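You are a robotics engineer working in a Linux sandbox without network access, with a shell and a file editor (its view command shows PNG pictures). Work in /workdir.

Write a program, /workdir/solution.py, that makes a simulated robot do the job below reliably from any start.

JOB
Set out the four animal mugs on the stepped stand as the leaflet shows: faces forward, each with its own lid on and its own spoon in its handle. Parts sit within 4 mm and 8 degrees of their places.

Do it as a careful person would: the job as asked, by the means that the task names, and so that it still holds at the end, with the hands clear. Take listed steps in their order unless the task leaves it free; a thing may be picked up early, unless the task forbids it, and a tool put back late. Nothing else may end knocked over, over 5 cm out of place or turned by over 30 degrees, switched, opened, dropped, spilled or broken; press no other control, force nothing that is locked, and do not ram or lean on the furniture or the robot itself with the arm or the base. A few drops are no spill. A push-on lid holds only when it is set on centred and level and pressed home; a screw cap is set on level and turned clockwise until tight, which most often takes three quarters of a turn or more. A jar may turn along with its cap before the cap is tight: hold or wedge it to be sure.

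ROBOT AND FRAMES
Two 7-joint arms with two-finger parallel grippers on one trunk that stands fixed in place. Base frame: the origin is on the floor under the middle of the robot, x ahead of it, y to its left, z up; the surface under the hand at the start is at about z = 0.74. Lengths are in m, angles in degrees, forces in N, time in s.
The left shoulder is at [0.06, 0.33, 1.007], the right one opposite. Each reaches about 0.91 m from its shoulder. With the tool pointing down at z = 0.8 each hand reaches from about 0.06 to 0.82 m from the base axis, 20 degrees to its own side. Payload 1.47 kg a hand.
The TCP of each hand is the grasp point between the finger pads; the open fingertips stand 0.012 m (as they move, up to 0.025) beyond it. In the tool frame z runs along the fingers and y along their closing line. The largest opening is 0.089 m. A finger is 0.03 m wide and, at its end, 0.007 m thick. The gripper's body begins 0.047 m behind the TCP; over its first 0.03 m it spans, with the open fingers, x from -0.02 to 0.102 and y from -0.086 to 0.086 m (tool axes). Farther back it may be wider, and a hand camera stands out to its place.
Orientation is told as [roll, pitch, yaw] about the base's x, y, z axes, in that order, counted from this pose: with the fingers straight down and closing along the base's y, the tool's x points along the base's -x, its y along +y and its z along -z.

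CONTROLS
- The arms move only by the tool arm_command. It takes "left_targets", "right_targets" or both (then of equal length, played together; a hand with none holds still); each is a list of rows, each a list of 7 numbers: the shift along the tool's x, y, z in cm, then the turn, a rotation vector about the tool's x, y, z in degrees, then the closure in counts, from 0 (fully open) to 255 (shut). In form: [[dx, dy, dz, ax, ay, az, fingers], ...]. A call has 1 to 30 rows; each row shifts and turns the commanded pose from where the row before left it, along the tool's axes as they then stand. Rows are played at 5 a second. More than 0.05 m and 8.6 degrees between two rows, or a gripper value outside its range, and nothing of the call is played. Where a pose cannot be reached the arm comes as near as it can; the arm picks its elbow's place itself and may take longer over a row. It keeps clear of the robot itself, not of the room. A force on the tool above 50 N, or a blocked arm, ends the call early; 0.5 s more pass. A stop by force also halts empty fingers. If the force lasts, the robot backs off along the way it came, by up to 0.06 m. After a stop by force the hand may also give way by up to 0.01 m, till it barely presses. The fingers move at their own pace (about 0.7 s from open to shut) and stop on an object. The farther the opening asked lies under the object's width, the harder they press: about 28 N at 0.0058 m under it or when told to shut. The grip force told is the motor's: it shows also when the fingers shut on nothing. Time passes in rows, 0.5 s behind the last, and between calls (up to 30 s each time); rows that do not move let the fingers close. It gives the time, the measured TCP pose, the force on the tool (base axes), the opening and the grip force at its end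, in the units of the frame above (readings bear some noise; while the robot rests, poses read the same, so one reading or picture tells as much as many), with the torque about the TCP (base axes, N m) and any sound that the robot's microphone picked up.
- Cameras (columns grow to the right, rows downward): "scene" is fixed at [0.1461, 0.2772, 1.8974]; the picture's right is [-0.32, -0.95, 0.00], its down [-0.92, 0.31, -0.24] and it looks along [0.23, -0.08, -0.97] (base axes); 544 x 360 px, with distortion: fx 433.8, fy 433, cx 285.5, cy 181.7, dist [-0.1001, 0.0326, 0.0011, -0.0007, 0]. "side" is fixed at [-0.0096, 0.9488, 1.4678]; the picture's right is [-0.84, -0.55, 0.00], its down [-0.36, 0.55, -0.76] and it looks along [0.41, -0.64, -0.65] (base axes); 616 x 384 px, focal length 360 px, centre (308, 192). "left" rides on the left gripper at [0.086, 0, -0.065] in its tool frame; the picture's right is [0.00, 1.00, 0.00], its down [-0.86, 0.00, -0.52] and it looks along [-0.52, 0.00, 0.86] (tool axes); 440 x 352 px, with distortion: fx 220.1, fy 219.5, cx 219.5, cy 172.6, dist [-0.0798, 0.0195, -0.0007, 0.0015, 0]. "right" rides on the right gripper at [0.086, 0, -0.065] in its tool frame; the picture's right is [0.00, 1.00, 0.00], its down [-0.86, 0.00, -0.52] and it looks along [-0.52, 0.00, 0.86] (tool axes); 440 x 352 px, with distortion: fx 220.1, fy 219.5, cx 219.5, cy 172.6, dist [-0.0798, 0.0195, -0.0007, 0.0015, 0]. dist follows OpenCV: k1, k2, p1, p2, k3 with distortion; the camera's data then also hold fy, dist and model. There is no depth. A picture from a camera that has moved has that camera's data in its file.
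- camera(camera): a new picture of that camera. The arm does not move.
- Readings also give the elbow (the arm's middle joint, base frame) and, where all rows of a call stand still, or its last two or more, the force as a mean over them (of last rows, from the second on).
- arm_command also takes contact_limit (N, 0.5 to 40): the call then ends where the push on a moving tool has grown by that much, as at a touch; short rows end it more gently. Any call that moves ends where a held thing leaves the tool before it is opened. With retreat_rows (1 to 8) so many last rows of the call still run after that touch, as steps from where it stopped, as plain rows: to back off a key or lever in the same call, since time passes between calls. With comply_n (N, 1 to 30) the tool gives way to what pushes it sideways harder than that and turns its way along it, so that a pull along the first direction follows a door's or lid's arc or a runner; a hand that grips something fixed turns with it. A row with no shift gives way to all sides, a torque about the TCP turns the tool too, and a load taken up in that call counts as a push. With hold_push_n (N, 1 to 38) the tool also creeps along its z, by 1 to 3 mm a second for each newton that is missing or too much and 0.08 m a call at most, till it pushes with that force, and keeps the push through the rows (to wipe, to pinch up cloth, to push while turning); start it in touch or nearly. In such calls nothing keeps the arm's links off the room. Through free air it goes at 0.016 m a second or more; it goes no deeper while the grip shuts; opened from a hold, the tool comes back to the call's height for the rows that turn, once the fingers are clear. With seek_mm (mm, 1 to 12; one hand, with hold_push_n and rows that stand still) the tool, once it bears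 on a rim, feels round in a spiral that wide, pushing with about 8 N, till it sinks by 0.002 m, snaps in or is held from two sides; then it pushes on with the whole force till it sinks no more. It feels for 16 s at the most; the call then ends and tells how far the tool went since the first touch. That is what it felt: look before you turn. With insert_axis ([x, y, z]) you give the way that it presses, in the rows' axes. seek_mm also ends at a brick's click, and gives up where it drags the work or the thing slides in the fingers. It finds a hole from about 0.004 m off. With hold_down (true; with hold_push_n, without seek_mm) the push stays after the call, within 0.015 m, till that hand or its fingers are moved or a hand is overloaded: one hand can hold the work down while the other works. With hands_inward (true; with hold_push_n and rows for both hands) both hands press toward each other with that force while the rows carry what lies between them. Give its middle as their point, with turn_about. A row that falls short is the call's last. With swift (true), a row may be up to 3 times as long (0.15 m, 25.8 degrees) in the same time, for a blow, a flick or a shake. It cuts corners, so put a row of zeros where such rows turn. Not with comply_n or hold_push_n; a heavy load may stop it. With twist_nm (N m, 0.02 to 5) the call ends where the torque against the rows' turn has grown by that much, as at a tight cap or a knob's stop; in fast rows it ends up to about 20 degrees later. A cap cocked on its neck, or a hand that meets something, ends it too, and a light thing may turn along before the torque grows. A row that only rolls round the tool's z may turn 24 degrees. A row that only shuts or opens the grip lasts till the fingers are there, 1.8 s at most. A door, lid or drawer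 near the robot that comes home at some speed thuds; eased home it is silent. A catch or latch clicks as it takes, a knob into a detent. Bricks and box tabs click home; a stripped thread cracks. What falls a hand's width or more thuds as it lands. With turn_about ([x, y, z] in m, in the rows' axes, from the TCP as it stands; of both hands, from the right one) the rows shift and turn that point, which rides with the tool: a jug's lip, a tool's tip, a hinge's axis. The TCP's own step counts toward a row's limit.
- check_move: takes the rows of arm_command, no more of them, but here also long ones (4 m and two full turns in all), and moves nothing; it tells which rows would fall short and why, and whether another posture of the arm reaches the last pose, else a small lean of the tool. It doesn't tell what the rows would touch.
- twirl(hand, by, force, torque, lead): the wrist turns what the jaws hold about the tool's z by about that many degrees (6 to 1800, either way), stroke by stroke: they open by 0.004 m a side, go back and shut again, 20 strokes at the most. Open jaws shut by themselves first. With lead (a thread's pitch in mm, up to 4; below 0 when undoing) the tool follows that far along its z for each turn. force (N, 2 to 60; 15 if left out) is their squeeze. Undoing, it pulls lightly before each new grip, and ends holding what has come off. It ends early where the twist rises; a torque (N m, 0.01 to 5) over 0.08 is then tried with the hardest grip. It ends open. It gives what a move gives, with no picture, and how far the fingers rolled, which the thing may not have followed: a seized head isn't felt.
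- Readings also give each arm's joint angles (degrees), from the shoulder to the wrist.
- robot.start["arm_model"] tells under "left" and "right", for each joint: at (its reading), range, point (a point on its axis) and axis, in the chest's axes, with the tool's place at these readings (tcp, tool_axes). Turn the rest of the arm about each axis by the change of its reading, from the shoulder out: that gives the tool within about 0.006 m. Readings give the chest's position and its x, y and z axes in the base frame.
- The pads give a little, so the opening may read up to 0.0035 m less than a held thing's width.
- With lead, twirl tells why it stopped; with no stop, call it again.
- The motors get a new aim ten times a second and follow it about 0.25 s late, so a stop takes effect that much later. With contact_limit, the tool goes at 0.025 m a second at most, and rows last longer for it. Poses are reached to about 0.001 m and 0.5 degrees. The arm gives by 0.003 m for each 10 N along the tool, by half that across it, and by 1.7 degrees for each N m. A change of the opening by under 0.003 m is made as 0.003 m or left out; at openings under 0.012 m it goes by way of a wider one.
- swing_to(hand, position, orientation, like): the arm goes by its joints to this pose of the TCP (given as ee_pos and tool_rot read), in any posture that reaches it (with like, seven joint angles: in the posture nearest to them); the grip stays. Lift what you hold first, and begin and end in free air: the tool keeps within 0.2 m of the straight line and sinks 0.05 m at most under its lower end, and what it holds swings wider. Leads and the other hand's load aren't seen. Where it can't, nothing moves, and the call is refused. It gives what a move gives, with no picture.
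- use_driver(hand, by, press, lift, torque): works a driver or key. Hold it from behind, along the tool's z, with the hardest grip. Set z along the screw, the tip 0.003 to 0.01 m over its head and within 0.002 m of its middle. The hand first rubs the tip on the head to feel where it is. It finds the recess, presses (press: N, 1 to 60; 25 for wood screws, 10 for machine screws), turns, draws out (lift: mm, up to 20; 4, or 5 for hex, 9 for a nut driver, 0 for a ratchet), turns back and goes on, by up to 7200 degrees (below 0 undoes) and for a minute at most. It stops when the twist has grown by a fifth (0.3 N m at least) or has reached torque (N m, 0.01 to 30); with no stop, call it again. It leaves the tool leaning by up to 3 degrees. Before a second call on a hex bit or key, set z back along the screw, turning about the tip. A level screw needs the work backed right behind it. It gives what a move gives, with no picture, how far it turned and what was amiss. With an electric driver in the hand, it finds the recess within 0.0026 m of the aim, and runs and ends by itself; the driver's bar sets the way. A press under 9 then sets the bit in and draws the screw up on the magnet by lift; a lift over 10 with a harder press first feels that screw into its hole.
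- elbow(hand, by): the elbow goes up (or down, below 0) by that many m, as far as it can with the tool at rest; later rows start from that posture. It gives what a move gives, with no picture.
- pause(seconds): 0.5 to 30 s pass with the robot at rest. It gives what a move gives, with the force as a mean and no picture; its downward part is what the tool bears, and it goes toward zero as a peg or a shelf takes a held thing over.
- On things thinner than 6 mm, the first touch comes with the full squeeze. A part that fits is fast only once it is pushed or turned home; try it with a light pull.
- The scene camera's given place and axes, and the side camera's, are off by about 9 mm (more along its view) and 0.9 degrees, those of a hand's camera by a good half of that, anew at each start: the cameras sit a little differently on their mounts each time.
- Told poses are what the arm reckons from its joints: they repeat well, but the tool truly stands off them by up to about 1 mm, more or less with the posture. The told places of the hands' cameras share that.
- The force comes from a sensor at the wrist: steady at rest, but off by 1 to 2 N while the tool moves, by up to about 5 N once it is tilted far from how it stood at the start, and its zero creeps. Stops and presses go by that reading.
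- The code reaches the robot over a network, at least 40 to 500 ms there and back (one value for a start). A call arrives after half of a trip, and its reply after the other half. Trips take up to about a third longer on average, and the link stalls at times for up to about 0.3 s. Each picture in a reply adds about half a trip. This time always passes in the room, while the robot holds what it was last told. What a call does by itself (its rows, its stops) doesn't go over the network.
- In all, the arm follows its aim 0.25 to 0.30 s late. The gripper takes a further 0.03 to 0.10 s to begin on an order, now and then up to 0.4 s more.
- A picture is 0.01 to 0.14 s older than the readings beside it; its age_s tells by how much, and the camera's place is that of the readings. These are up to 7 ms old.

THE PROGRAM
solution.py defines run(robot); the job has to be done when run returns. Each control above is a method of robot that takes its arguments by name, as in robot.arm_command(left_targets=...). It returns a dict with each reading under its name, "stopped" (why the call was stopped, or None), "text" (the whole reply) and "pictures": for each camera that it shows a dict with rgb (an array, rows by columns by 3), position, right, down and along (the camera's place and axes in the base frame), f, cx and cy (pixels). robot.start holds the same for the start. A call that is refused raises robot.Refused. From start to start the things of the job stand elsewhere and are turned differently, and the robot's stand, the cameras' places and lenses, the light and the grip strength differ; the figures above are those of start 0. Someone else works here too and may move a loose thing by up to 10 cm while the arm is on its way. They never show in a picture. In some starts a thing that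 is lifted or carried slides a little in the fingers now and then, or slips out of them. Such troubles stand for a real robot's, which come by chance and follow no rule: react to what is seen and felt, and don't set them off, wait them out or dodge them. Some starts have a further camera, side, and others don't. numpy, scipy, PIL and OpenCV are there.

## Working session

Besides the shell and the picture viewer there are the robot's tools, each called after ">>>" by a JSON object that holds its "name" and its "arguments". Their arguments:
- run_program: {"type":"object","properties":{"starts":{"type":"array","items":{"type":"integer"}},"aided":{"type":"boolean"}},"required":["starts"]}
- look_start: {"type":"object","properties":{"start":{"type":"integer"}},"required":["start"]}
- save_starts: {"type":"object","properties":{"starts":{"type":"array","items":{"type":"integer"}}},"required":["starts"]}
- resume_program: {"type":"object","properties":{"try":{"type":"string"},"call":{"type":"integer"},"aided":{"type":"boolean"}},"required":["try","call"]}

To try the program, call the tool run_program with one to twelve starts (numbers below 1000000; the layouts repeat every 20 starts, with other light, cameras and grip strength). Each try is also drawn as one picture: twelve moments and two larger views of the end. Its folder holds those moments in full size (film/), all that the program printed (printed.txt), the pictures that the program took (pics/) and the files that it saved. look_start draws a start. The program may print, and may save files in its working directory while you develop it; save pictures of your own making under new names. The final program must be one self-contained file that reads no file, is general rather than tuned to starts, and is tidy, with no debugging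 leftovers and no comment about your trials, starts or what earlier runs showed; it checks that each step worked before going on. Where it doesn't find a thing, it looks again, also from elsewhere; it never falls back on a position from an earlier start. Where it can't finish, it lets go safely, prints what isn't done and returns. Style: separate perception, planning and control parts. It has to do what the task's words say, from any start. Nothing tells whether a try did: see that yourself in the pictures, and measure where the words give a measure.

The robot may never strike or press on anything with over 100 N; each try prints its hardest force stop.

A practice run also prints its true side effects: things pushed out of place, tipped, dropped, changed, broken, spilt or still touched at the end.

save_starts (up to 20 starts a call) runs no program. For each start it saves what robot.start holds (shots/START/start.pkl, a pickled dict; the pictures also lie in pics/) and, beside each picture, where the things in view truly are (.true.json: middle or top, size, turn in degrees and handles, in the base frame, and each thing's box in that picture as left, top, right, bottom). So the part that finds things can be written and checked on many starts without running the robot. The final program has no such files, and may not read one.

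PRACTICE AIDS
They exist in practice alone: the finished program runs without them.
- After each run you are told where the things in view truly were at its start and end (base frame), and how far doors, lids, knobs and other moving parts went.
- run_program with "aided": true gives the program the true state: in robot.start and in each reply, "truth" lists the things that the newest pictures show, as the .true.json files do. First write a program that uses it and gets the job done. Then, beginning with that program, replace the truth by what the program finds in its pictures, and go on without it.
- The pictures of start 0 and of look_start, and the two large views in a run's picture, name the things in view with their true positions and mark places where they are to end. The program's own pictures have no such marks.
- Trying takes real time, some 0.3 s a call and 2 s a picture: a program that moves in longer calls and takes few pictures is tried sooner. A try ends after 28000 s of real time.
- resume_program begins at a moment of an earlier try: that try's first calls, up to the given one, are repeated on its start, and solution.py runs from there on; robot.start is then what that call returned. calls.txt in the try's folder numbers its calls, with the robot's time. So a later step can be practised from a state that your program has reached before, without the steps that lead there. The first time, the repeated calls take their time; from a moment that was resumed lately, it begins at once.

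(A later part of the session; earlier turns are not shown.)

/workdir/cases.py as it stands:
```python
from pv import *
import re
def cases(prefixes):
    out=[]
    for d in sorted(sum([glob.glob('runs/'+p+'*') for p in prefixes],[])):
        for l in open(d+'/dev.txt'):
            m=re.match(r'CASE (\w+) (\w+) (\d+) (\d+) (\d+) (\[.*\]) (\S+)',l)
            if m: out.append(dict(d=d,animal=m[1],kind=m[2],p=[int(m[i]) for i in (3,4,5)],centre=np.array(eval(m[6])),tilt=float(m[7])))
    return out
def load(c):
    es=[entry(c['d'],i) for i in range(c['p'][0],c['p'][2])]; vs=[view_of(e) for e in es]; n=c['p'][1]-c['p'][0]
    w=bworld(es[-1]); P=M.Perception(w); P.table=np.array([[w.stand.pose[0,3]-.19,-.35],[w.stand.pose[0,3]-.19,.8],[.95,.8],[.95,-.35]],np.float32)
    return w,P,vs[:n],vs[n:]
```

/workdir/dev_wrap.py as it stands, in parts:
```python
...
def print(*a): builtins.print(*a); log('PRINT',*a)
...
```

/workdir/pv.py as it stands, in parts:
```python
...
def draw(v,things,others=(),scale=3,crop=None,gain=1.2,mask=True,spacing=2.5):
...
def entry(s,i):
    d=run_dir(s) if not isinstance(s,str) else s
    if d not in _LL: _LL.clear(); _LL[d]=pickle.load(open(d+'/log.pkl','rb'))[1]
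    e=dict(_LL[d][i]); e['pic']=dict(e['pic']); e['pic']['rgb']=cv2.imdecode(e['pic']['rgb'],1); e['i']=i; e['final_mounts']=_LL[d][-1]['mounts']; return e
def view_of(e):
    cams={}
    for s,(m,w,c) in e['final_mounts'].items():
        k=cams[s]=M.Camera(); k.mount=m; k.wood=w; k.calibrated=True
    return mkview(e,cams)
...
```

>>> {"name": "run_program", "arguments": {"starts": [440,441,445,446,448,452,457,459], "aided": true}}

```text
start 440: the program ran to its end; ended at 343 s after 221 calls; force stops 0; side effects: none; picture: runs/045_start440/film.png
truly, at the start (base frame, m): stepped mug stand middle [0.39, 0.209, 0.773], turned -89.0 degrees; bunny mug middle [0.286, 0.487, 0.776], turned -118.0 degrees; bunny lid middle [0.303, -0.253, 0.762], turned 124.0 degrees; pink china spoon middle [0.489, -0.064, 0.803], turned -90.0 degrees; frog mug middle [0.587, 0.589, 0.776], turned 134.0 degrees; frog lid middle [0.262, -0.033, 0.758], turned -83.0 degrees; green china spoon middle [0.489, -0.168, 0.803], turned -90.0 degrees; fox mug middle [0.445, 0.481, 0.776], turned -123.0 degrees; fox lid middle [0.387, -0.134, 0.758], turned -82.0 degrees; orange china spoon middle [0.489, -0.116, 0.803], turned -90.0 degrees; koala mug middle [0.333, 0.696, 0.776], turned -18.0 degrees; koala lid middle [0.655, -0.025, 0.758], turned -176.0 degrees; grey china spoon middle [0.489, -0.012, 0.803], turned -90.0 degrees; spoon block middle [0.49, -0.09, 0.758], turned -90.0 degrees
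truly, at the end (base frame, m): stepped mug stand middle [0.39, 0.209, 0.773], turned -89.0 degrees; bunny mug middle [0.313, 0.41, 0.769], turned -167.0 degrees; bunny lid middle [0.303, -0.253, 0.762], turned 124.0 degrees; pink china spoon middle [0.489, -0.064, 0.803], turned -90.0 degrees; frog mug middle [0.469, 0.147, 0.84], turned -63.0 degrees; frog lid middle [0.262, -0.033, 0.758], turned -83.0 degrees; green china spoon middle [0.489, -0.168, 0.803], turned -90.0 degrees; fox mug middle [0.44, 0.497, 0.776], turned -147.0 degrees; fox lid middle [0.387, -0.134, 0.758], turned -82.0 degrees; orange china spoon middle [0.489, -0.116, 0.803], turned -90.0 degrees; koala mug middle [0.422, 0.243, 0.839], turned -81.0 degrees; koala lid middle [0.655, -0.025, 0.758], turned -176.0 degrees; grey china spoon middle [0.489, -0.012, 0.803], turned -90.0 degrees; red glass pane middle [0.355, -0.645, 0.794], turned -90.0 degrees; red glass pane middle [0.355, -0.725, 0.794], turned -90.0 degrees; teal glass pane middle [0.455, -0.645, 0.794], turned -90.0 degrees
Not in place: the frog mug (not set out)
Not in place: the bunny mug (not set out)
Not in place: the koala mug (not set out)
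Not in place: the fox mug (not set out)

start 441: the program ran to its end; ended at 367 s after 197 calls; force stops 0; side effects: none; picture: runs/045_start441/film.png
truly, at the start (base frame, m): stepped mug stand middle [0.403, 0.19, 0.773], turned 4.0 degrees; bunny mug middle [0.291, 0.486, 0.776], turned -119.0 degrees; bunny lid middle [0.393, -0.208, 0.762], turned 0.0 degrees; pink china spoon middle [0.488, -0.04, 0.803], turned -93.0 degrees; frog mug middle [0.511, 0.625, 0.776], turned -161.0 degrees; frog lid middle [0.267, -0.025, 0.758], turned -90.0 degrees; green china spoon middle [0.483, -0.144, 0.803], turned -93.0 degrees; fox mug middle [0.547, 0.44, 0.776], turned 109.0 degrees; fox lid middle [0.579, -0.038, 0.758], turned -3.0 degrees; orange china spoon middle [0.485, -0.092, 0.803], turned -93.0 degrees; koala mug middle [0.315, 0.669, 0.776], turned -174.0 degrees; koala lid middle [0.386, -0.018, 0.758], turned -90.0 degrees; grey china spoon middle [0.491, 0.012, 0.803], turned -93.0 degrees; spoon block middle [0.488, -0.066, 0.758], turned -93.0 degrees; mug display leaflet middle [0.737, 0.11, 0.873], turned -90.0 degrees
truly, at the end (base frame, m): stepped mug stand middle [0.403, 0.19, 0.773], turned 4.0 degrees; bunny mug middle [0.325, 0.264, 0.842], turned -13.0 degrees; bunny lid middle [0.393, -0.208, 0.762], turned 0.0 degrees; pink china spoon middle [0.488, -0.04, 0.803], turned -93.0 degrees; frog mug middle [0.574, 0.667, 0.776], turned 161.0 degrees; frog lid middle [0.267, -0.025, 0.758], turned -90.0 degrees; green china spoon middle [0.483, -0.144, 0.803], turned -93.0 degrees; fox mug middle [0.556, 0.439, 0.776], turned 111.0 degrees; fox lid middle [0.579, -0.038, 0.758], turned -3.0 degrees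; orange china spoon middle [0.485, -0.092, 0.803], turned -93.0 degrees; koala mug middle [0.315, 0.591, 0.776], turned -168.0 degrees; koala lid middle [0.386, -0.018, 0.758], turned -90.0 degrees; grey china spoon middle [0.491, 0.012, 0.803], turned -93.0 degrees; red glass pane middle [0.355, -0.645, 0.794], turned -90.0 degrees; red glass pane middle [0.355, -0.725, 0.794], turned -90.0 degrees; red glass pane middle [0.355, -0.805, 0.794], turned -90.0 degrees
Not in place: the frog mug (not set out)
Not in place: the bunny mug (not set out)
Not in place: the koala mug (not set out)
Not in place: the fox mug (not set out)

start 445: the program ran to its end; ended at 443 s after 264 calls; force stops 0; side effects: none; picture: runs/045_start445/film.png
truly, at the start (base frame, m): stepped mug stand middle [0.526, 0.309, 0.773], turned -174.0 degrees; bunny mug middle [0.455, 0.547, 0.776], turned -26.0 degrees; bunny lid middle [0.562, -0.203, 0.762], turned -110.0 degrees; pink china spoon middle [0.543, 0.066, 0.803], turned -90.0 degrees; frog mug middle [0.523, 0.761, 0.776], turned 151.0 degrees; frog lid middle [0.447, 0.069, 0.758], turned -158.0 degrees; green china spoon middle [0.544, -0.038, 0.803], turned -90.0 degrees; fox mug middle [0.623, 0.543, 0.776], turned -55.0 degrees; fox lid middle [0.394, -0.068, 0.758], turned -20.0 degrees; orange china spoon middle [0.544, 0.014, 0.803], turned -90.0 degrees; koala mug middle [0.377, 0.715, 0.776], turned -116.0 degrees; koala lid middle [0.697, 0.048, 0.758], turned 91.0 degrees; grey china spoon middle [0.543, 0.118, 0.803], turned -90.0 degrees; spoon block middle [0.545, 0.04, 0.758], turned -90.0 degrees
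truly, at the end (base frame, m): stepped mug stand middle [0.526, 0.309, 0.773], turned -174.0 degrees; bunny mug middle [0.559, 0.456, 0.781], turned -129.0 degrees; bunny lid middle [0.562, -0.203, 0.762], turned -110.0 degrees; pink china spoon middle [0.543, 0.066, 0.803], turned -90.0 degrees; frog mug middle [0.482, 0.251, 0.84], turned -159.0 degrees; frog lid middle [0.447, 0.069, 0.758], turned -158.0 degrees; green china spoon middle [0.544, -0.038, 0.803], turned -90.0 degrees; fox mug middle [0.602, 0.412, 0.817], turned 139.0 degrees; fox lid middle [0.394, -0.068, 0.758], turned -20.0 degrees; orange china spoon middle [0.544, 0.014, 0.803], turned -90.0 degrees; koala mug middle [0.454, 0.594, 0.776], turned -122.0 degrees; koala lid middle [0.697, 0.048, 0.758], turned 91.0 degrees; grey china spoon middle [0.543, 0.118, 0.803], turned -90.0 degrees; red glass pane middle [0.455, -0.625, 0.794], turned -90.0 degrees; red glass pane middle [0.455, -0.705, 0.794], turned -90.0 degrees; red glass pane middle [0.455, -0.545, 0.794], turned -90.0 degrees
Not in place: the frog mug (not set out)
Not in place: the bunny mug (not set out)
Not in place: the koala mug (not set out)
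Not in place: the fox mug (not set out)

start 446: the program ran to its end; ended at 429 s after 265 calls; force stops 0; side effects: none; picture: runs/045_start446/film.png
truly, at the start (base frame, m): stepped mug stand middle [0.562, 0.244, 0.773], turned -11.0 degrees; bunny mug middle [0.381, 0.515, 0.776], turned -110.0 degrees; bunny lid middle [0.497, -0.113, 0.762], turned -130.0 degrees; pink china spoon middle [0.649, -0.028, 0.803], turned -99.0 degrees; frog mug middle [0.656, 0.609, 0.776], turned -148.0 degrees; frog lid middle [0.371, 0.031, 0.758], turned -89.0 degrees; green china spoon middle [0.633, -0.131, 0.803], turned -99.0 degrees; fox mug middle [0.53, 0.547, 0.776], turned -85.0 degrees; fox lid middle [0.376, -0.085, 0.758], turned -69.0 degrees; orange china spoon middle [0.641, -0.079, 0.803], turned -99.0 degrees; koala mug middle [0.445, 0.712, 0.776], turned -36.0 degrees; koala lid middle [0.541, 0.024, 0.758], turned -98.0 degrees; grey china spoon middle [0.658, 0.023, 0.803], turned -99.0 degrees; spoon block middle [0.647, -0.054, 0.758], turned -99.0 degrees
truly, at the end (base frame, m): stepped mug stand middle [0.562, 0.244, 0.773], turned -11.0 degrees; bunny mug middle [0.328, 0.456, 0.769], turned -118.0 degrees; bunny lid middle [0.497, -0.113, 0.762], turned -130.0 degrees; pink china spoon middle [0.649, -0.028, 0.803], turned -99.0 degrees; frog mug middle [0.663, 0.386, 0.769], turned -26.0 degrees; frog lid middle [0.371, 0.031, 0.758], turned -89.0 degrees; green china spoon middle [0.633, -0.131, 0.803], turned -99.0 degrees; fox mug middle [0.503, 0.149, 0.794], turned 1.0 degrees; fox lid middle [0.376, -0.085, 0.758], turned -69.0 degrees; orange china spoon middle [0.641, -0.079, 0.803], turned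 -99.0 degrees; koala mug middle [0.624, 0.14, 0.804], turned -18.0 degrees; koala lid middle [0.541, 0.024, 0.758], turned -98.0 degrees; grey china spoon middle [0.658, 0.023, 0.803], turned -99.0 degrees; red glass pane middle [0.455, -0.675, 0.794], turned -90.0 degrees; red glass pane middle [0.455, -0.595, 0.794], turned -90.0 degrees
Not in place: the frog mug (not set out)
Not in place: the bunny mug (not set out)
Not in place: the koala mug (not set out)
Not in place: the fox mug (not set out)

start 448: the program ran to its end; ended at 478 s after 261 calls; force stops 0; side effects: none; picture: runs/045_start448/film.png
truly, at the start (base frame, m): stepped mug stand middle [0.407, 0.249, 0.773], turned 88.0 degrees; bunny mug middle [0.475, 0.523, 0.776], turned -118.0 degrees; bunny lid middle [0.47, -0.03, 0.762], turned -126.0 degrees; pink china spoon middle [0.576, 0.031, 0.803], turned -89.0 degrees; frog mug middle [0.539, 0.672, 0.776], turned 27.0 degrees; frog lid middle [0.307, 0.017, 0.758], turned -88.0 degrees; green china spoon middle [0.577, -0.073, 0.803], turned -89.0 degrees; fox mug middle [0.622, 0.42, 0.776], turned -105.0 degrees; fox lid middle [0.509, -0.24, 0.758], turned -90.0 degrees; orange china spoon middle [0.577, -0.021, 0.803], turned -89.0 degrees; koala mug middle [0.35, 0.629, 0.776], turned -82.0 degrees; koala lid middle [0.618, 0.249, 0.758], turned 78.0 degrees; grey china spoon middle [0.576, 0.083, 0.803], turned -89.0 degrees; spoon block middle [0.578, 0.005, 0.758], turned -89.0 degrees
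truly, at the end (base frame, m): stepped mug stand middle [0.407, 0.249, 0.773], turned 88.0 degrees; bunny mug middle [0.478, 0.205, 0.796], turned 65.0 degrees; bunny lid middle [0.47, -0.03, 0.762], turned -126.0 degrees; pink china spoon middle [0.576, 0.031, 0.803], turned -89.0 degrees; frog mug middle [0.529, 0.383, 0.787], turned 39.0 degrees; frog lid middle [0.307, 0.017, 0.758], turned -88.0 degrees; green china spoon middle [0.577, -0.073, 0.803], turned -89.0 degrees; fox mug middle [0.613, 0.305, 0.776], turned 7.0 degrees; fox lid middle [0.509, -0.24, 0.758], turned -90.0 degrees; orange china spoon middle [0.577, -0.021, 0.803], turned -89.0 degrees; koala mug middle [0.446, 0.516, 0.776], turned 1.0 degrees; koala lid middle [0.629, 0.236, 0.758], turned 78.0 degrees; grey china spoon middle [0.576, 0.083, 0.803], turned -89.0 degrees; red glass pane middle [0.405, -0.675, 0.794], turned -90.0 degrees; red glass pane middle [0.405, -0.595, 0.794], turned -90.0 degrees; red glass pane middle [0.405, -0.755, 0.794], turned -90.0 degrees
Not in place: the frog mug (not set out)
Not in place: the bunny mug (not set out)
Not in place: the koala mug (not set out)
Not in place: the fox mug (not set out)

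start 452: the program ran to its end; ended at 436 s after 232 calls; force stops 0; side effects: none; picture: runs/045_start452/film.png
truly, at the start (base frame, m): stepped mug stand middle [0.383, 0.203, 0.773], turned -91.0 degrees; bunny mug middle [0.402, 0.49, 0.776], turned -4.0 degrees; bunny lid middle [0.579, 0.117, 0.762], turned 85.0 degrees; pink china spoon middle [0.489, -0.064, 0.803], turned -90.0 degrees; frog mug middle [0.441, 0.669, 0.776], turned -127.0 degrees; frog lid middle [0.26, -0.142, 0.758], turned 80.0 degrees; green china spoon middle [0.489, -0.168, 0.803], turned -90.0 degrees; fox mug middle [0.565, 0.481, 0.776], turned 13.0 degrees; fox lid middle [0.375, -0.151, 0.758], turned -130.0 degrees; orange china spoon middle [0.489, -0.116, 0.803], turned -90.0 degrees; koala mug middle [0.25, 0.695, 0.776], turned 78.0 degrees; koala lid middle [0.371, -0.026, 0.758], turned -79.0 degrees; grey china spoon middle [0.489, -0.012, 0.803], turned -90.0 degrees; spoon block middle [0.49, -0.09, 0.758], turned -90.0 degrees
truly, at the end (base frame, m): stepped mug stand middle [0.383, 0.203, 0.773], turned -91.0 degrees; bunny mug middle [0.334, 0.387, 0.776], turned -138.0 degrees; bunny lid middle [0.58, 0.114, 0.762], turned 82.0 degrees; pink china spoon middle [0.489, -0.064, 0.803], turned -90.0 degrees; frog mug middle [0.603, 0.203, 0.769], turned -101.0 degrees; frog lid middle [0.26, -0.142, 0.758], turned 80.0 degrees; green china spoon middle [0.489, -0.168, 0.803], turned -90.0 degrees; fox mug middle [0.322, 0.258, 0.796], turned -77.0 degrees; fox lid middle [0.375, -0.151, 0.758], turned -130.0 degrees; orange china spoon middle [0.489, -0.116, 0.803], turned -90.0 degrees; koala mug middle [0.448, 0.53, 0.769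], turned 2.0 degrees; koala lid middle [0.371, -0.026, 0.758], turned -79.0 degrees; grey china spoon middle [0.489, -0.012, 0.803], turned -90.0 degrees; red glass pane middle [0.355, -0.645, 0.794], turned -90.0 degrees; red glass pane middle [0.355, -0.725, 0.794], turned -90.0 degrees; teal glass pane middle [0.455, -0.645, 0.794], turned -90.0 degrees
Not in place: the frog mug (not set out)
Not in place: the bunny mug (not set out)
Not in place: the koala mug (not set out)
Not in place: the fox mug (not set out)

start 457: the program ran to its end; ended at 313 s after 195 calls; force stops 0; side effects: none; picture: runs/045_start457/film.png
truly, at the start (base frame, m): stepped mug stand middle [0.485, 0.21, 0.773], turned -90.0 degrees; bunny mug middle [0.392, 0.476, 0.776], turned -20.0 degrees; bunny lid middle [0.491, -0.144, 0.762], turned -101.0 degrees; pink china spoon middle [0.584, -0.066, 0.803], turned -88.0 degrees; frog mug middle [0.632, 0.674, 0.776], turned 73.0 degrees; frog lid middle [0.515, -0.302, 0.758], turned -109.0 degrees; green china spoon middle [0.588, -0.17, 0.803], turned -88.0 degrees; fox mug middle [0.549, 0.492, 0.776], turned -123.0 degrees; fox lid middle [0.384, -0.268, 0.758], turned -126.0 degrees; orange china spoon middle [0.586, -0.118, 0.803], turned -88.0 degrees; koala mug middle [0.431, 0.639, 0.776], turned -50.0 degrees; koala lid middle [0.474, -0.029, 0.758], turned -77.0 degrees; grey china spoon middle [0.583, -0.014, 0.803], turned -88.0 degrees; spoon block middle [0.587, -0.092, 0.758], turned -88.0 degrees; mug display leaflet middle [0.767, 0.2, 0.873], turned -85.0 degrees
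truly, at the end (base frame, m): stepped mug stand middle [0.485, 0.21, 0.773], turned -90.0 degrees; bunny mug middle [0.536, 0.315, 0.84], turned -81.0 degrees; bunny lid middle [0.491, -0.144, 0.762], turned -101.0 degrees; pink china spoon middle [0.584, -0.066, 0.803], turned -88.0 degrees; frog mug middle [0.546, 0.141, 0.839], turned -93.0 degrees; frog lid middle [0.515, -0.302, 0.758], turned -109.0 degrees; green china spoon middle [0.588, -0.17, 0.803], turned -88.0 degrees; fox mug middle [0.551, 0.503, 0.776], turned -121.0 degrees; fox lid middle [0.384, -0.268, 0.758], turned -126.0 degrees; orange china spoon middle [0.586, -0.118, 0.803], turned -88.0 degrees; koala mug middle [0.408, 0.401, 0.776], turned -125.0 degrees; koala lid middle [0.474, -0.029, 0.758], turned -77.0 degrees; red glass pane middle [0.455, -0.645, 0.794], turned -90.0 degrees; red glass pane middle [0.455, -0.725, 0.794], turned -90.0 degrees; red glass pane middle [0.455, -0.805, 0.794], turned -90.0 degrees
Not in place: the frog mug (not set out)
Not in place: the bunny mug (not set out)
Not in place: the koala mug (not set out)
Not in place: the fox mug (not set out)

start 459: the program ran to its end; ended at 366 s after 234 calls; force stops 0; side effects: none; picture: runs/045_start459/film.png
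truly, at the start (base frame, m): stepped mug stand middle [0.397, 0.163, 0.773], turned -89.0 degrees; bunny mug middle [0.379, 0.442, 0.776], turned 69.0 degrees; bunny lid middle [0.434, -0.22, 0.762], turned -104.0 degrees; pink china spoon middle [0.559, -0.022, 0.803], turned -89.0 degrees; frog mug middle [0.464, 0.603, 0.776], turned -50.0 degrees; frog lid middle [0.326, -0.06, 0.758], turned -111.0 degrees; green china spoon middle [0.561, -0.126, 0.803], turned -89.0 degrees; fox mug middle [0.555, 0.435, 0.776], turned -44.0 degrees; fox lid middle [0.322, -0.202, 0.758], turned 99.0 degrees; orange china spoon middle [0.56, -0.074, 0.803], turned -89.0 degrees; koala mug middle [0.319, 0.597, 0.776], turned 84.0 degrees; koala lid middle [0.463, -0.102, 0.758], turned -73.0 degrees; grey china spoon middle [0.558, 0.03, 0.803], turned -89.0 degrees; spoon block middle [0.561, -0.048, 0.758], turned -89.0 degrees; mug display leaflet middle [0.74, -0.026, 0.873], turned -89.0 degrees
truly, at the end (base frame, m): stepped mug stand middle [0.398, 0.163, 0.773], turned -89.0 degrees; bunny mug middle [0.289, 0.384, 0.769], turned -166.0 degrees; bunny lid middle [0.434, -0.22, 0.762], turned -104.0 degrees; pink china spoon middle [0.559, -0.022, 0.803], turned -89.0 degrees; frog mug middle [0.51, 0.373, 0.769], turned 25.0 degrees; frog lid middle [0.326, -0.06, 0.758], turned -111.0 degrees; green china spoon middle [0.561, -0.126, 0.803], turned -89.0 degrees; fox mug middle [0.419, 0.415, 0.793], turned 2.0 degrees; fox lid middle [0.322, -0.202, 0.758], turned 99.0 degrees; orange china spoon middle [0.56, -0.074, 0.803], turned -89.0 degrees; koala mug middle [0.33, 0.084, 0.795], turned -85.0 degrees; koala lid middle [0.463, -0.102, 0.758], turned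 -73.0 degrees; grey china spoon middle [0.558, 0.03, 0.803], turned -89.0 degrees; red glass pane middle [0.405, -0.695, 0.794], turned -90.0 degrees; red glass pane middle [0.405, -0.775, 0.794], turned -90.0 degrees; red glass pane middle [0.405, -0.855, 0.794], turned -90.0 degrees
Not in place: the frog mug (not set out)
Not in place: the bunny mug (not set out)
Not in place: the koala mug (not set out)
Not in place: the fox mug (not set out)
```

```bash
cd /workdir && export OMP_NUM_THREADS=1 OPENBLAS_NUM_THREADS=1; cat > t_x.py <<'EOF'
from cases import *
C=cases(['045']); print(len(C)); tiles=[]; out=[]
for i,c in enumerate(C):
    es=[entry(c['d'],j) for j in range(c['p'][0],c['p'][2])]; t=es[-1]['truth'][c['animal']+' mug']
    out.append(f"{i}:{c['animal'][:3]} t{c['tilt']:.0f} z{c['centre'][2]*1000:.0f} v{c['p'][1]-c['p'][0]}+{c['p'][2]-c['p'][1]}")
    if c['tilt']>0:
        v=view_of(es[-1]); im=draw(v,[],scale=1,crop=(c['centre'],75),mask=False); cv2.putText(im,f"{i} t{c['tilt']:.0f}",(2,12),0,.45,(0,0,0),1); tiles.append(im)
print(' | '.join(out)); print(t)
while len(tiles)%7: tiles.append(np.zeros_like(tiles[0]))
cv2.imwrite('v/x.png',np.vstack([np.hstack(tiles[i:i+7]) for i in range(0,len(tiles),7)]))
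EOF
python t_x.py
```

```text
25
0:fro t8 z840 v4+4 | 1:bun t91 z769 v4+4 | 2:koa t6 z839 v4+4 | 3:fro t180 z776 v4+4 | 4:bun t0 z842 v4+4 | 5:fro t11 z840 v4+4 | 6:bun t7 z781 v4+4 | 7:koa t0 z776 v4+4 | 8:fox t28 z817 v4+4 | 9:fro t91 z769 v4+4 | 10:bun t91 z769 v4+4 | 11:koa t0 z804 v4+4 | 12:fox t96 z794 v4+4 | 13:fro t94 z787 v4+4 | 14:bun t89 z796 v4+4 | 15:koa t0 z776 v4+4 | 16:fox t0 z776 v4+4 | 17:fro t91 z769 v4+4 | 18:bun t91 z776 v4+4 | 19:koa t91 z769 v4+4 | 20:fro t5 z839 v4+4 | 21:koa t91 z776 v4+4 | 22:fro t91 z769 v4+4 | 23:bun t91 z769 v4+4 | 24:fox t91 z793 v4+4
{'name': 'fox mug', 'centre': [0.419, 0.415, 0.793], 'size': [0.11, 0.073, 0.072], 'yaw': 2.0, 'tilt': 91, 'foot_top_z': [0.731, 0.856], 'handles': [[0.43, 0.421, 0.839]]}
```

View /workdir/v/x.png

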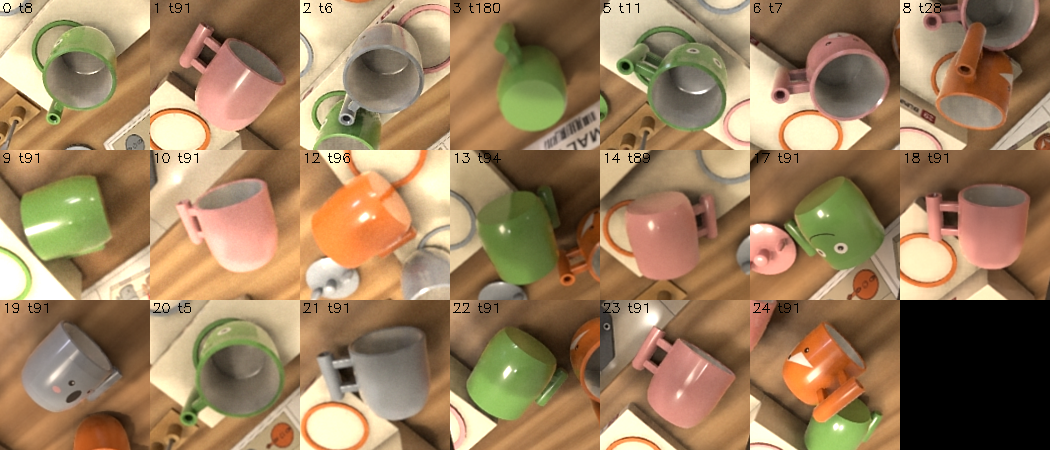

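```bash
cd /workdir && wc -l src/*.py && diff -rq src old/src_v9c; cat build.sh; ls
```

```text
   353 src/a_geometry.py
   944 src/b_perception.py
   407 src/c_planning.py
   115 src/d_control.py
   535 src/e_job.py
  2354 total
#!/bin/bash
cd /workdir
cat src/a_geometry.py src/b_perception.py src/c_planning.py src/d_control.py src/e_job.py > final.py
if [ "$1" = final ]; then cp final.py solution.py; else cat final.py truthworld.py dev_wrap.py $2 > solution.py; fi
python -m py_compile solution.py && wc -l solution.py
__pycache__
acc.pkl
anom.py
build.sh
cases.py
chk.py
chk2.py
close.pkl
d1.npy
d2.npy
data.py
dbg.pkl
dev_both.py
dev_drop.py
dev_flip.py
dev_flip_data.py
dev_gather.py
dev_job1.py
dev_look.py
dev_redo.py
dev_slip.py
dev_tip.py
dev_wrap.py
dots.npy
dry.py
dry_a.txt
dry_b.txt
ed.py
end044.txt
explore_base.py
final.py
fing.py
fit_lid.py
fit_mug.py
fit_stand.py
hc0.pkl
hc1.pkl
hs0.pkl
hs1.pkl
kin.py
layouts.pkl
logs.py
loose.py
mount0.npy
mounts.pkl
mounts_ref.pkl
o1.txt
o2.txt
obst.py
odd.py
old
pics
pv.py
rec.sh
runs
s1.txt
s2.txt
shape.json
shape_state.pkl
sheet.py
sheet2.py
shots
solution.py
sp1.pkl
sp2.pkl
src
start0
t1.py
t_acc.py
t_acc2.py
t_aim.py
t_base.py
t_cal.py
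t_close.py
t_det.py
t_diff.py
t_diff2.py
t_dots.py
t_dots2.py
t_drop.py
t_fp.py
t_hc.py
t_hd.py
t_hd2.py
t_hs.py
t_loose.py
t_ls.py
t_lv.py
t_ly.py
t_moved.py
t_nb.py
t_p.py
t_plan.py
t_push.py
t_reg.py
t_rev.py
t_rg.py
t_route.py
t_s0.py
t_shape.py
t_slide.py
t_sp.py
t_sp2.py
t_sp3.py
t_stage.py
t_survey.py
t_tab.py
t_tint.py
t_tr.py
t_v.py
t_v2.py
t_v3.py
t_v4.py
t_v5.py
t_vis.py
t_x.py
truth.py
truthworld.py
v
vis0.py
```

```bash
cd /workdir && cat src/a_geometry.py
```

```text
"""Set out four animal mugs, with their lids and spoons, on the stepped stand.

Parts: geometry (poses, shapes, the display), perception (models fitted to the
hand cameras' pictures), planning (reach, clearance, grasps), control (the
hands) and the job that ties them together. Units are metres and radians.
"""
import collections
import contextlib
import functools
import itertools
from dataclasses import dataclass, field, replace

import cv2
import numpy as np
from scipy.ndimage import gaussian_filter1d
from scipy.optimize import linear_sum_assignment
from scipy.spatial import ConvexHull
from scipy.spatial.transform import Rotation

# =============================================================================
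# Geometry
# =============================================================================

DEG = np.pi / 180
UP = np.array([0.0, 0.0, 1.0])


def shift(x=0.0, y=0.0, z=0.0):
    pose = np.eye(4)
    pose[:3, 3] = x, y, z
    return pose


def turn(x=0.0, y=0.0, z=0.0):
    """The pose that turns by the given rotation vector."""
    pose = np.eye(4)
    pose[:3, :3] = cv2.Rodrigues(np.array([x, y, z], float))[0]
    return pose


def upright(x, y, z, yaw):
    return shift(x, y, z) @ turn(z=yaw)


def nudge(step):
    """The pose of a six-vector: shift, then rotation vector."""
    return shift(*step[:3]) @ turn(*step[3:])


def inverse(pose):
    return np.linalg.inv(pose)


def carry(pose, points):
    """Points given in the frame of a pose (or of a stack of poses), in its parent frame."""
    return points @ np.swapaxes(pose[..., :3, :3], -1, -2) + (
        pose[..., None, :3, 3] if np.ndim(points) > 1 else pose[..., :3, 3])


def rotvec_of(pose):
    return Rotation.from_matrix(pose[..., :3, :3]).as_rotvec()


def yaw_of(pose):
    return np.arctan2(pose[1, 0] - pose[0, 1], pose[0, 0] + pose[1, 1])


def tilt_of(pose):
    return np.arccos(np.clip(pose[2, 2], -1, 1))


def apart(a, b):
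    """Distance and angle between two poses."""
    between = inverse(a) @ b
    return np.linalg.norm(between[:3, 3]), np.linalg.norm(rotvec_of(between))


def level_error(goal, pose, arm=0.0):
    """How far a pose is off a goal sideways, at its origin or at the end of an arm along its x."""
    points = np.array([[0, 0, 0], [arm, 0, 0]])
    return np.linalg.norm((carry(inverse(goal) @ pose, points) - points)[:, :2], axis=1).max()


def blend(a, b, fractions):
    """Poses on the straight way from a to b."""
    axis = rotvec_of(inverse(a) @ b)
    return np.array([shift(*(f * (b - a)[:3, 3])) @ a @ turn(*(f * axis)) for f in fractions])


def wrap(angle):
    return (angle + np.pi) % (2 * np.pi) - np.pi


def unit(vectors):
    return vectors / np.maximum(np.linalg.norm(vectors, axis=-1, keepdims=True), 1e-12)


def grid(*axes):
    return np.stack(np.meshgrid(*axes, indexing="ij"), -1).reshape(-1, len(axes))


def circle(x, y, z, radius, count):
    angles = np.arange(count) * 2 * np.pi / count
    return np.c_[x + radius * np.cos(angles), y + radius * np.sin(angles), np.full(count, z)]


# A part's frame has its origin under its middle, x to the viewer's right (where
# the handle is) and its face toward -y. The stand's frame is laid out alike.
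TABLE = 0.74
PART_KINDS = ("mug", "lid", "spoon")
ANIMALS = ("frog", "bunny", "koala", "fox")  # in the leaflet's order: upper step first
LOW_STEP, HIGH_STEP = 0.024, 0.062
RINGS = {"bunny": (-0.095, 0.060, HIGH_STEP), "frog": (0.060, 0.060, HIGH_STEP),
         "fox": (-0.095, -0.055, LOW_STEP), "koala": (0.060, -0.055, LOW_STEP)}
RING_RADII = (0.036, 0.0425)
STAND_HALF, RISER = (0.1498, 0.1148), 0.0052  # the riser is where the upper step begins
STEP_EDGES = (0.0225, 0.0606)  # the heights at which the steps' bevelled edges show
MUG_HEIGHT, MUG_RADIUS, MUG_BORE = 0.072, 0.037, 0.033
TUBE_X, TUBE_TOP, TUBE_RADIUS, TUBE_BORE = 0.064, 0.068, 0.0085, 0.0042
LID_RADIUS, LID_EDGE, LID_SEAT = 0.039, 0.0107, 0.065
KNOB_RADIUS, KNOB_TOP = 0.0085, 0.037
PLUG_RADIUS, PLUG_HEIGHT = 0.030, 0.007  # the pale part of a lid that goes into the mug
SPOON_LENGTH, SPOON_SEAT, SPOON_LEAN = 0.110, 0.020, 1.7 * DEG  # it leans so in the block
SOCKET_FLOOR, SOCKET_TOP, SOCKETS = 0.008, 0.036, (-0.078, -0.026, 0.026, 0.078)
LEAFLET_SIZE, LEAFLET_LEAN = (0.42, 0.305), 29.8 * DEG
CARTON_SIZE = (0.26, 0.17, 0.12)
NEAT = 0.5  # the share of the allowed error up to which a part is left as it is


def lid_on_edge(tilt):
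    """The pose of a lid that rests on its rim with its top tilted toward y, its middle above the origin."""
    return shift(z=LID_RADIUS * np.sin(tilt) + 0.0018 * abs(np.cos(tilt))) @ turn(x=-tilt) @ shift(z=-0.009)


# While a part lies fallen over, a thing of another kind stands in for it. FALLEN gives the part's own kind, and its
# pose in that thing's frame: either the part's own frame, or one that lies level with y from its foot to its top.
LID_LAID = lid_on_edge(142 * DEG)  # it rests on its rim and its knob
SPOON_LAID = shift(0, -SPOON_LENGTH / 2, 0.0035) @ turn(x=-90 * DEG)
MUG_LAID = shift(0, -MUG_HEIGHT / 2, MUG_RADIUS) @ turn(x=-90 * DEG)
MUG_ROLL = np.arcsin((MUG_RADIUS - TUBE_RADIUS) / TUBE_X)  # it rolls until it rests on its handle
FALLEN = {"lying spoon": ("spoon", SPOON_LAID), "face-up mug": ("mug", MUG_LAID @ turn(z=MUG_ROLL)),
          "face-down mug": ("mug", MUG_LAID @ turn(z=np.pi - MUG_ROLL)),
          "askew lid": ("lid", np.eye(4)), "upturned lid": ("lid", LID_LAID)}
LOOSE_LIDS = ("askew lid", "upturned lid")


def slab(x, y, z, rounding=0.0, frame=np.eye(4)):
    """A solid over the given spans whose upright edges are rounded."""
    spans = np.array([x, y, z], float)
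    return frame @ shift(*spans.mean(1)), np.diff(spans)[:, 0] / 2, rounding


def drum(radius, z, x=0.0):
    return slab((x - radius, x + radius), (-radius, radius), z, radius)


SOLIDS = {
    "mug": [drum(MUG_RADIUS, (0, MUG_HEIGHT)),
            slab((0.03, TUBE_X + TUBE_RADIUS), (-TUBE_RADIUS, TUBE_RADIUS), (0.01, TUBE_TOP), 0.008)],
    "lid": [drum(LID_RADIUS, (0.006, 0.015)), drum(KNOB_RADIUS, (0, KNOB_TOP)),
            slab((0.02, 0.04), (-0.005, 0.005), (0.012, 0.042), 0.004),
            slab((-0.04, -0.02), (-0.005, 0.005), (0.012, 0.042), 0.004)],
    "spoon": [drum(0.0035, (0, 0.08)), slab((-0.012, 0.012), (-0.004, 0.004), (0.075, SPOON_LENGTH))],
    "stand": [slab((-0.15, 0.15), (-0.115, 0.115), (0, LOW_STEP)),
              slab((-0.15, 0.15), (0.005, 0.115), (0, HIGH_STEP))],
    "block": [slab((-0.105, 0.105), (-0.028, 0.028), (0, 0.014)),
              slab((-0.09, 0.09), (-0.012, 0.012), (0, SOCKET_TOP), 0.012)],
    "leaflet": [slab((-0.215, 0.215), (-0.005, 0.2), (0, LEAFLET_SIZE[1]), 0, turn(x=-LEAFLET_LEAN))],
    "carton": [slab((-0.135, 0.135), (0, CARTON_SIZE[1]), (0, CARTON_SIZE[2]))],
    "arm base": [drum(0.075, (-0.27, -0.06)), drum(0.12, (-0.06, 0.3))],
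}
SOLIDS.update({kind: [(laid @ frame, half, rounding) for frame, half, rounding in SOLIDS[sort]]
               for kind, (sort, laid) in FALLEN.items()})


def clearance(points, things, table=True):
    """For each set of points (the last but one axis), its distance from the things and the table."""
    gap = np.minimum(points[..., 2] - TABLE if table else np.ones(points.shape[:-1]), 0.06)
    for thing in things:
        for frame, half, rounding in SOLIDS[thing.kind]:
            pose = thing.pose @ frame
            near = ((points - pose[:3, 3]) ** 2).sum(-1) < (np.linalg.norm(half) + 0.06) ** 2
            over = np.abs((points[near] - pose[:3, 3]) @ pose[:3, :3]) - half
            flat = over[:, :2] + rounding
            flat = np.linalg.norm(np.maximum(flat, 0), axis=1) + np.minimum(flat.max(1), 0) - rounding
            both = np.c_[flat, over[:, 2]]
            gap[near] = np.minimum(gap[near], np.linalg.norm(np.maximum(both, 0), axis=1)
                                   + np.minimum(both.max(1), 0))
    return gap.min(-1)


@dataclass(eq=False)
class Thing:
    kind: str
    animal: str = None
    pose: np.ndarray = None  # None while its place is unknown

    @property
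    def sort(self):
        """Its kind, whether it stands or lies."""
        return FALLEN[self.kind][0] if self.kind in FALLEN else self.kind

    @property
    def laid(self):
        """The pose, in its frame, of the part that it stands in for."""
        return FALLEN[self.kind][1] if self.kind in FALLEN else np.eye(4)

    def __str__(self):
        return f"{self.animal} {self.kind}" if self.animal else self.kind


class Place:
    """Where a part is to rest. It is tied to the thing that bears it, if any, and so follows that thing's pose."""

    def __init__(self, base, pose):
        self.base, self.seat = base, pose if base is None else inverse(base.pose) @ pose

    @property
    def pose(self):
        return self.seat if self.base is None else self.base.pose @ self.seat


class World:
    """What is known of the things on the table."""

    def __init__(self, shoulders):
        self.shoulders = np.array(shoulders)
        self.parts = [Thing(kind, animal) for kind in PART_KINDS for animal in ANIMALS]
        self.stand, self.block = Thing("stand"), Thing("block")
        self.leaflet, self.carton = Thing("leaflet"), Thing("carton")
        self.things = self.parts + [self.stand, self.block, self.leaflet, self.carton]
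        self.things += [Thing(kind, animal) for kind in FALLEN for animal in ANIMALS]
        self.things += [Thing("arm base", pose=shift(*shoulder)) for shoulder in shoulders]
        self.first_spots = []  # where the things stood at first

    def part(self, kind, animal):
        return next(t for t in self.things if (t.kind, t.animal) == (kind, animal))

    def known(self, without=()):
        return [t for t in self.things if t.pose is not None and t not in without]

    def missing(self):
        """The things whose place is unknown. A part's is known if it stands or lies somewhere."""
        found = {(t.sort, t.animal) for t in self.known()}
        return [t for t in self.things if (t.sort, t.animal) not in found]

    def spots(self):
        return [t.pose[:2, 3] for t in self.known() if t.kind != "arm base"]

    def stand_in(self, part):
        """A part itself or, if it has fallen over, the thing that stands in for it."""
        return next(t for t in self.known() if (t.sort, t.animal) == (part.kind, part.animal))

    def base_of(self, part):
        """The thing that a part is set on."""
        return self.stand if part.kind == "mug" else self.part("mug", part.animal)

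    def goal_of(self, part):
        seat = {"mug": RINGS[part.animal], "lid": (0, 0, LID_SEAT), "spoon": (TUBE_X, 0, SPOON_SEAT)}
        return self.base_of(part).pose @ shift(*seat[part.kind])

    def misfit(self, part):
        """How far a part is from its place, as a share of what is allowed; a mug's handle counts too."""
        if part.pose is None or self.base_of(part).pose is None:
            return np.inf
        goal = self.goal_of(part)
        off = np.hypot(level_error(goal, part.pose, TUBE_X * (part.kind == "mug")), (part.pose - goal)[2, 3])
        return max(off / 0.004, abs(yaw_of(inverse(goal) @ part.pose)) / (8 * DEG))

    def support(self, part, pose):
        """The thing on or in which a part at a pose rests; None for the table."""
        for thing in self.known([part]):
            if thing.kind in ("mug", "block", "stand") and thing.kind != part.kind and clearance(
                    pose[None, :3, 3], [thing], table=False) < 0.006:
                return thing
        return None

    def place(self, part, pose):
        return Place(self.support(part, pose), pose)

    def on_display(self, thing):
        """Whether a thing rests on the stand, or on a mug that does."""
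        holder = self.support(thing, thing.pose) if thing.animal else None
        return holder is not None and (holder is self.stand or self.on_display(holder))

    def riders(self, thing):
        return [p for p in self.parts if p.pose is not None and self.support(p, p.pose) is thing]

    def mugs_around(self, thing):
        """The standing mugs close to a thing, the nearest first."""
        gaps = {mug: clearance(thing.pose[None, :3, 3], [mug], table=False)
                for mug in self.known([thing]) if mug.kind == "mug"}
        return sorted((mug for mug in gaps if gaps[mug] < 0.06), key=gaps.get)

    def empty_handles(self):
        """The poses that a spoon would have in the handles that hold none."""
        return [mug.pose @ shift(TUBE_X, 0, SPOON_SEAT) for mug in self.known()
                if mug.kind == "mug" and all(rider.kind != "spoon" for rider in self.riders(mug))]

    def empty_sockets(self):
        """The poses that a spoon would have in the block's sockets that hold none."""
        seats = [self.block.pose @ shift(x, 0, SOCKET_FLOOR) for x in SOCKETS if self.block.pose is not None]
        return [seat for seat in seats if all(apart(seat, spoon.pose)[0] > 0.02 for spoon in self.riders(self.block))]

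    def move(self, thing, pose):
        """Corrects the pose of a thing, together with what rests on it."""
        for rider in self.riders(thing):
            self.move(rider, pose @ inverse(thing.pose) @ rider.pose)
        thing.pose = pose


class Setback(Exception):
    """A step did not work out; the job looks again and makes a new plan."""


class Refusal(Setback):
    """The robot refused a move, so nothing moved."""


class NoWay(Setback):
    """A part cannot be taken as things stand."""


class Astray(Setback):
    """A thing does not seem to be where it was believed to be; it is to be sought near there, or near a pose."""

    def __init__(self, thing, near=None):
        super().__init__(f"the {thing} was not as expected")
        self.thing, self.spot = thing, (thing.pose if near is None else near)[:2, 3]


# The hand. FINGERS_DOWN is the tool's orientation at roll, pitch and yaw zero.
FINGERS_DOWN = np.diag([-1.0, 1.0, -1.0, 1.0])
CAMERA_TILT = 31.1 * DEG
CAMERA_ON_TOOL = shift(0.086, 0, -0.065) @ turn(y=-CAMERA_TILT) @ turn(z=90 * DEG)
WIDE_OPEN, PAD_GIVE = 0.0889, 0.0035
ARM_REACH = 0.8  # over the table, from a shoulder


def tip_reach(opening):
    """How far the fingertips stand beyond the TCP; they swing out as they close."""
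    return np.sqrt(0.055 ** 2 - (0.035465 - (WIDE_OPEN - opening) / 2) ** 2) - 0.030039


# A finger's cross-section: outward from its pad and along the tool from its tip.
FINGER_OUTLINE = [(0, 0), (0.007, 0), (0, -0.012), (0.008, -0.012), (0, -0.024), (0.011, -0.024), (0, -0.037),
                  (0.014, -0.035), (0.023, -0.043), (0.032, -0.051), (0.042, -0.059), (0.042, -0.075),
                  (0.016, -0.055)]


def finger_points(opening, side, section=FINGER_OUTLINE):
    return np.array([(x, side * (opening / 2 + y), tip_reach(opening) + z)
                     for y, z in section for x in (-0.015, -0.005, 0.005, 0.015)])
```

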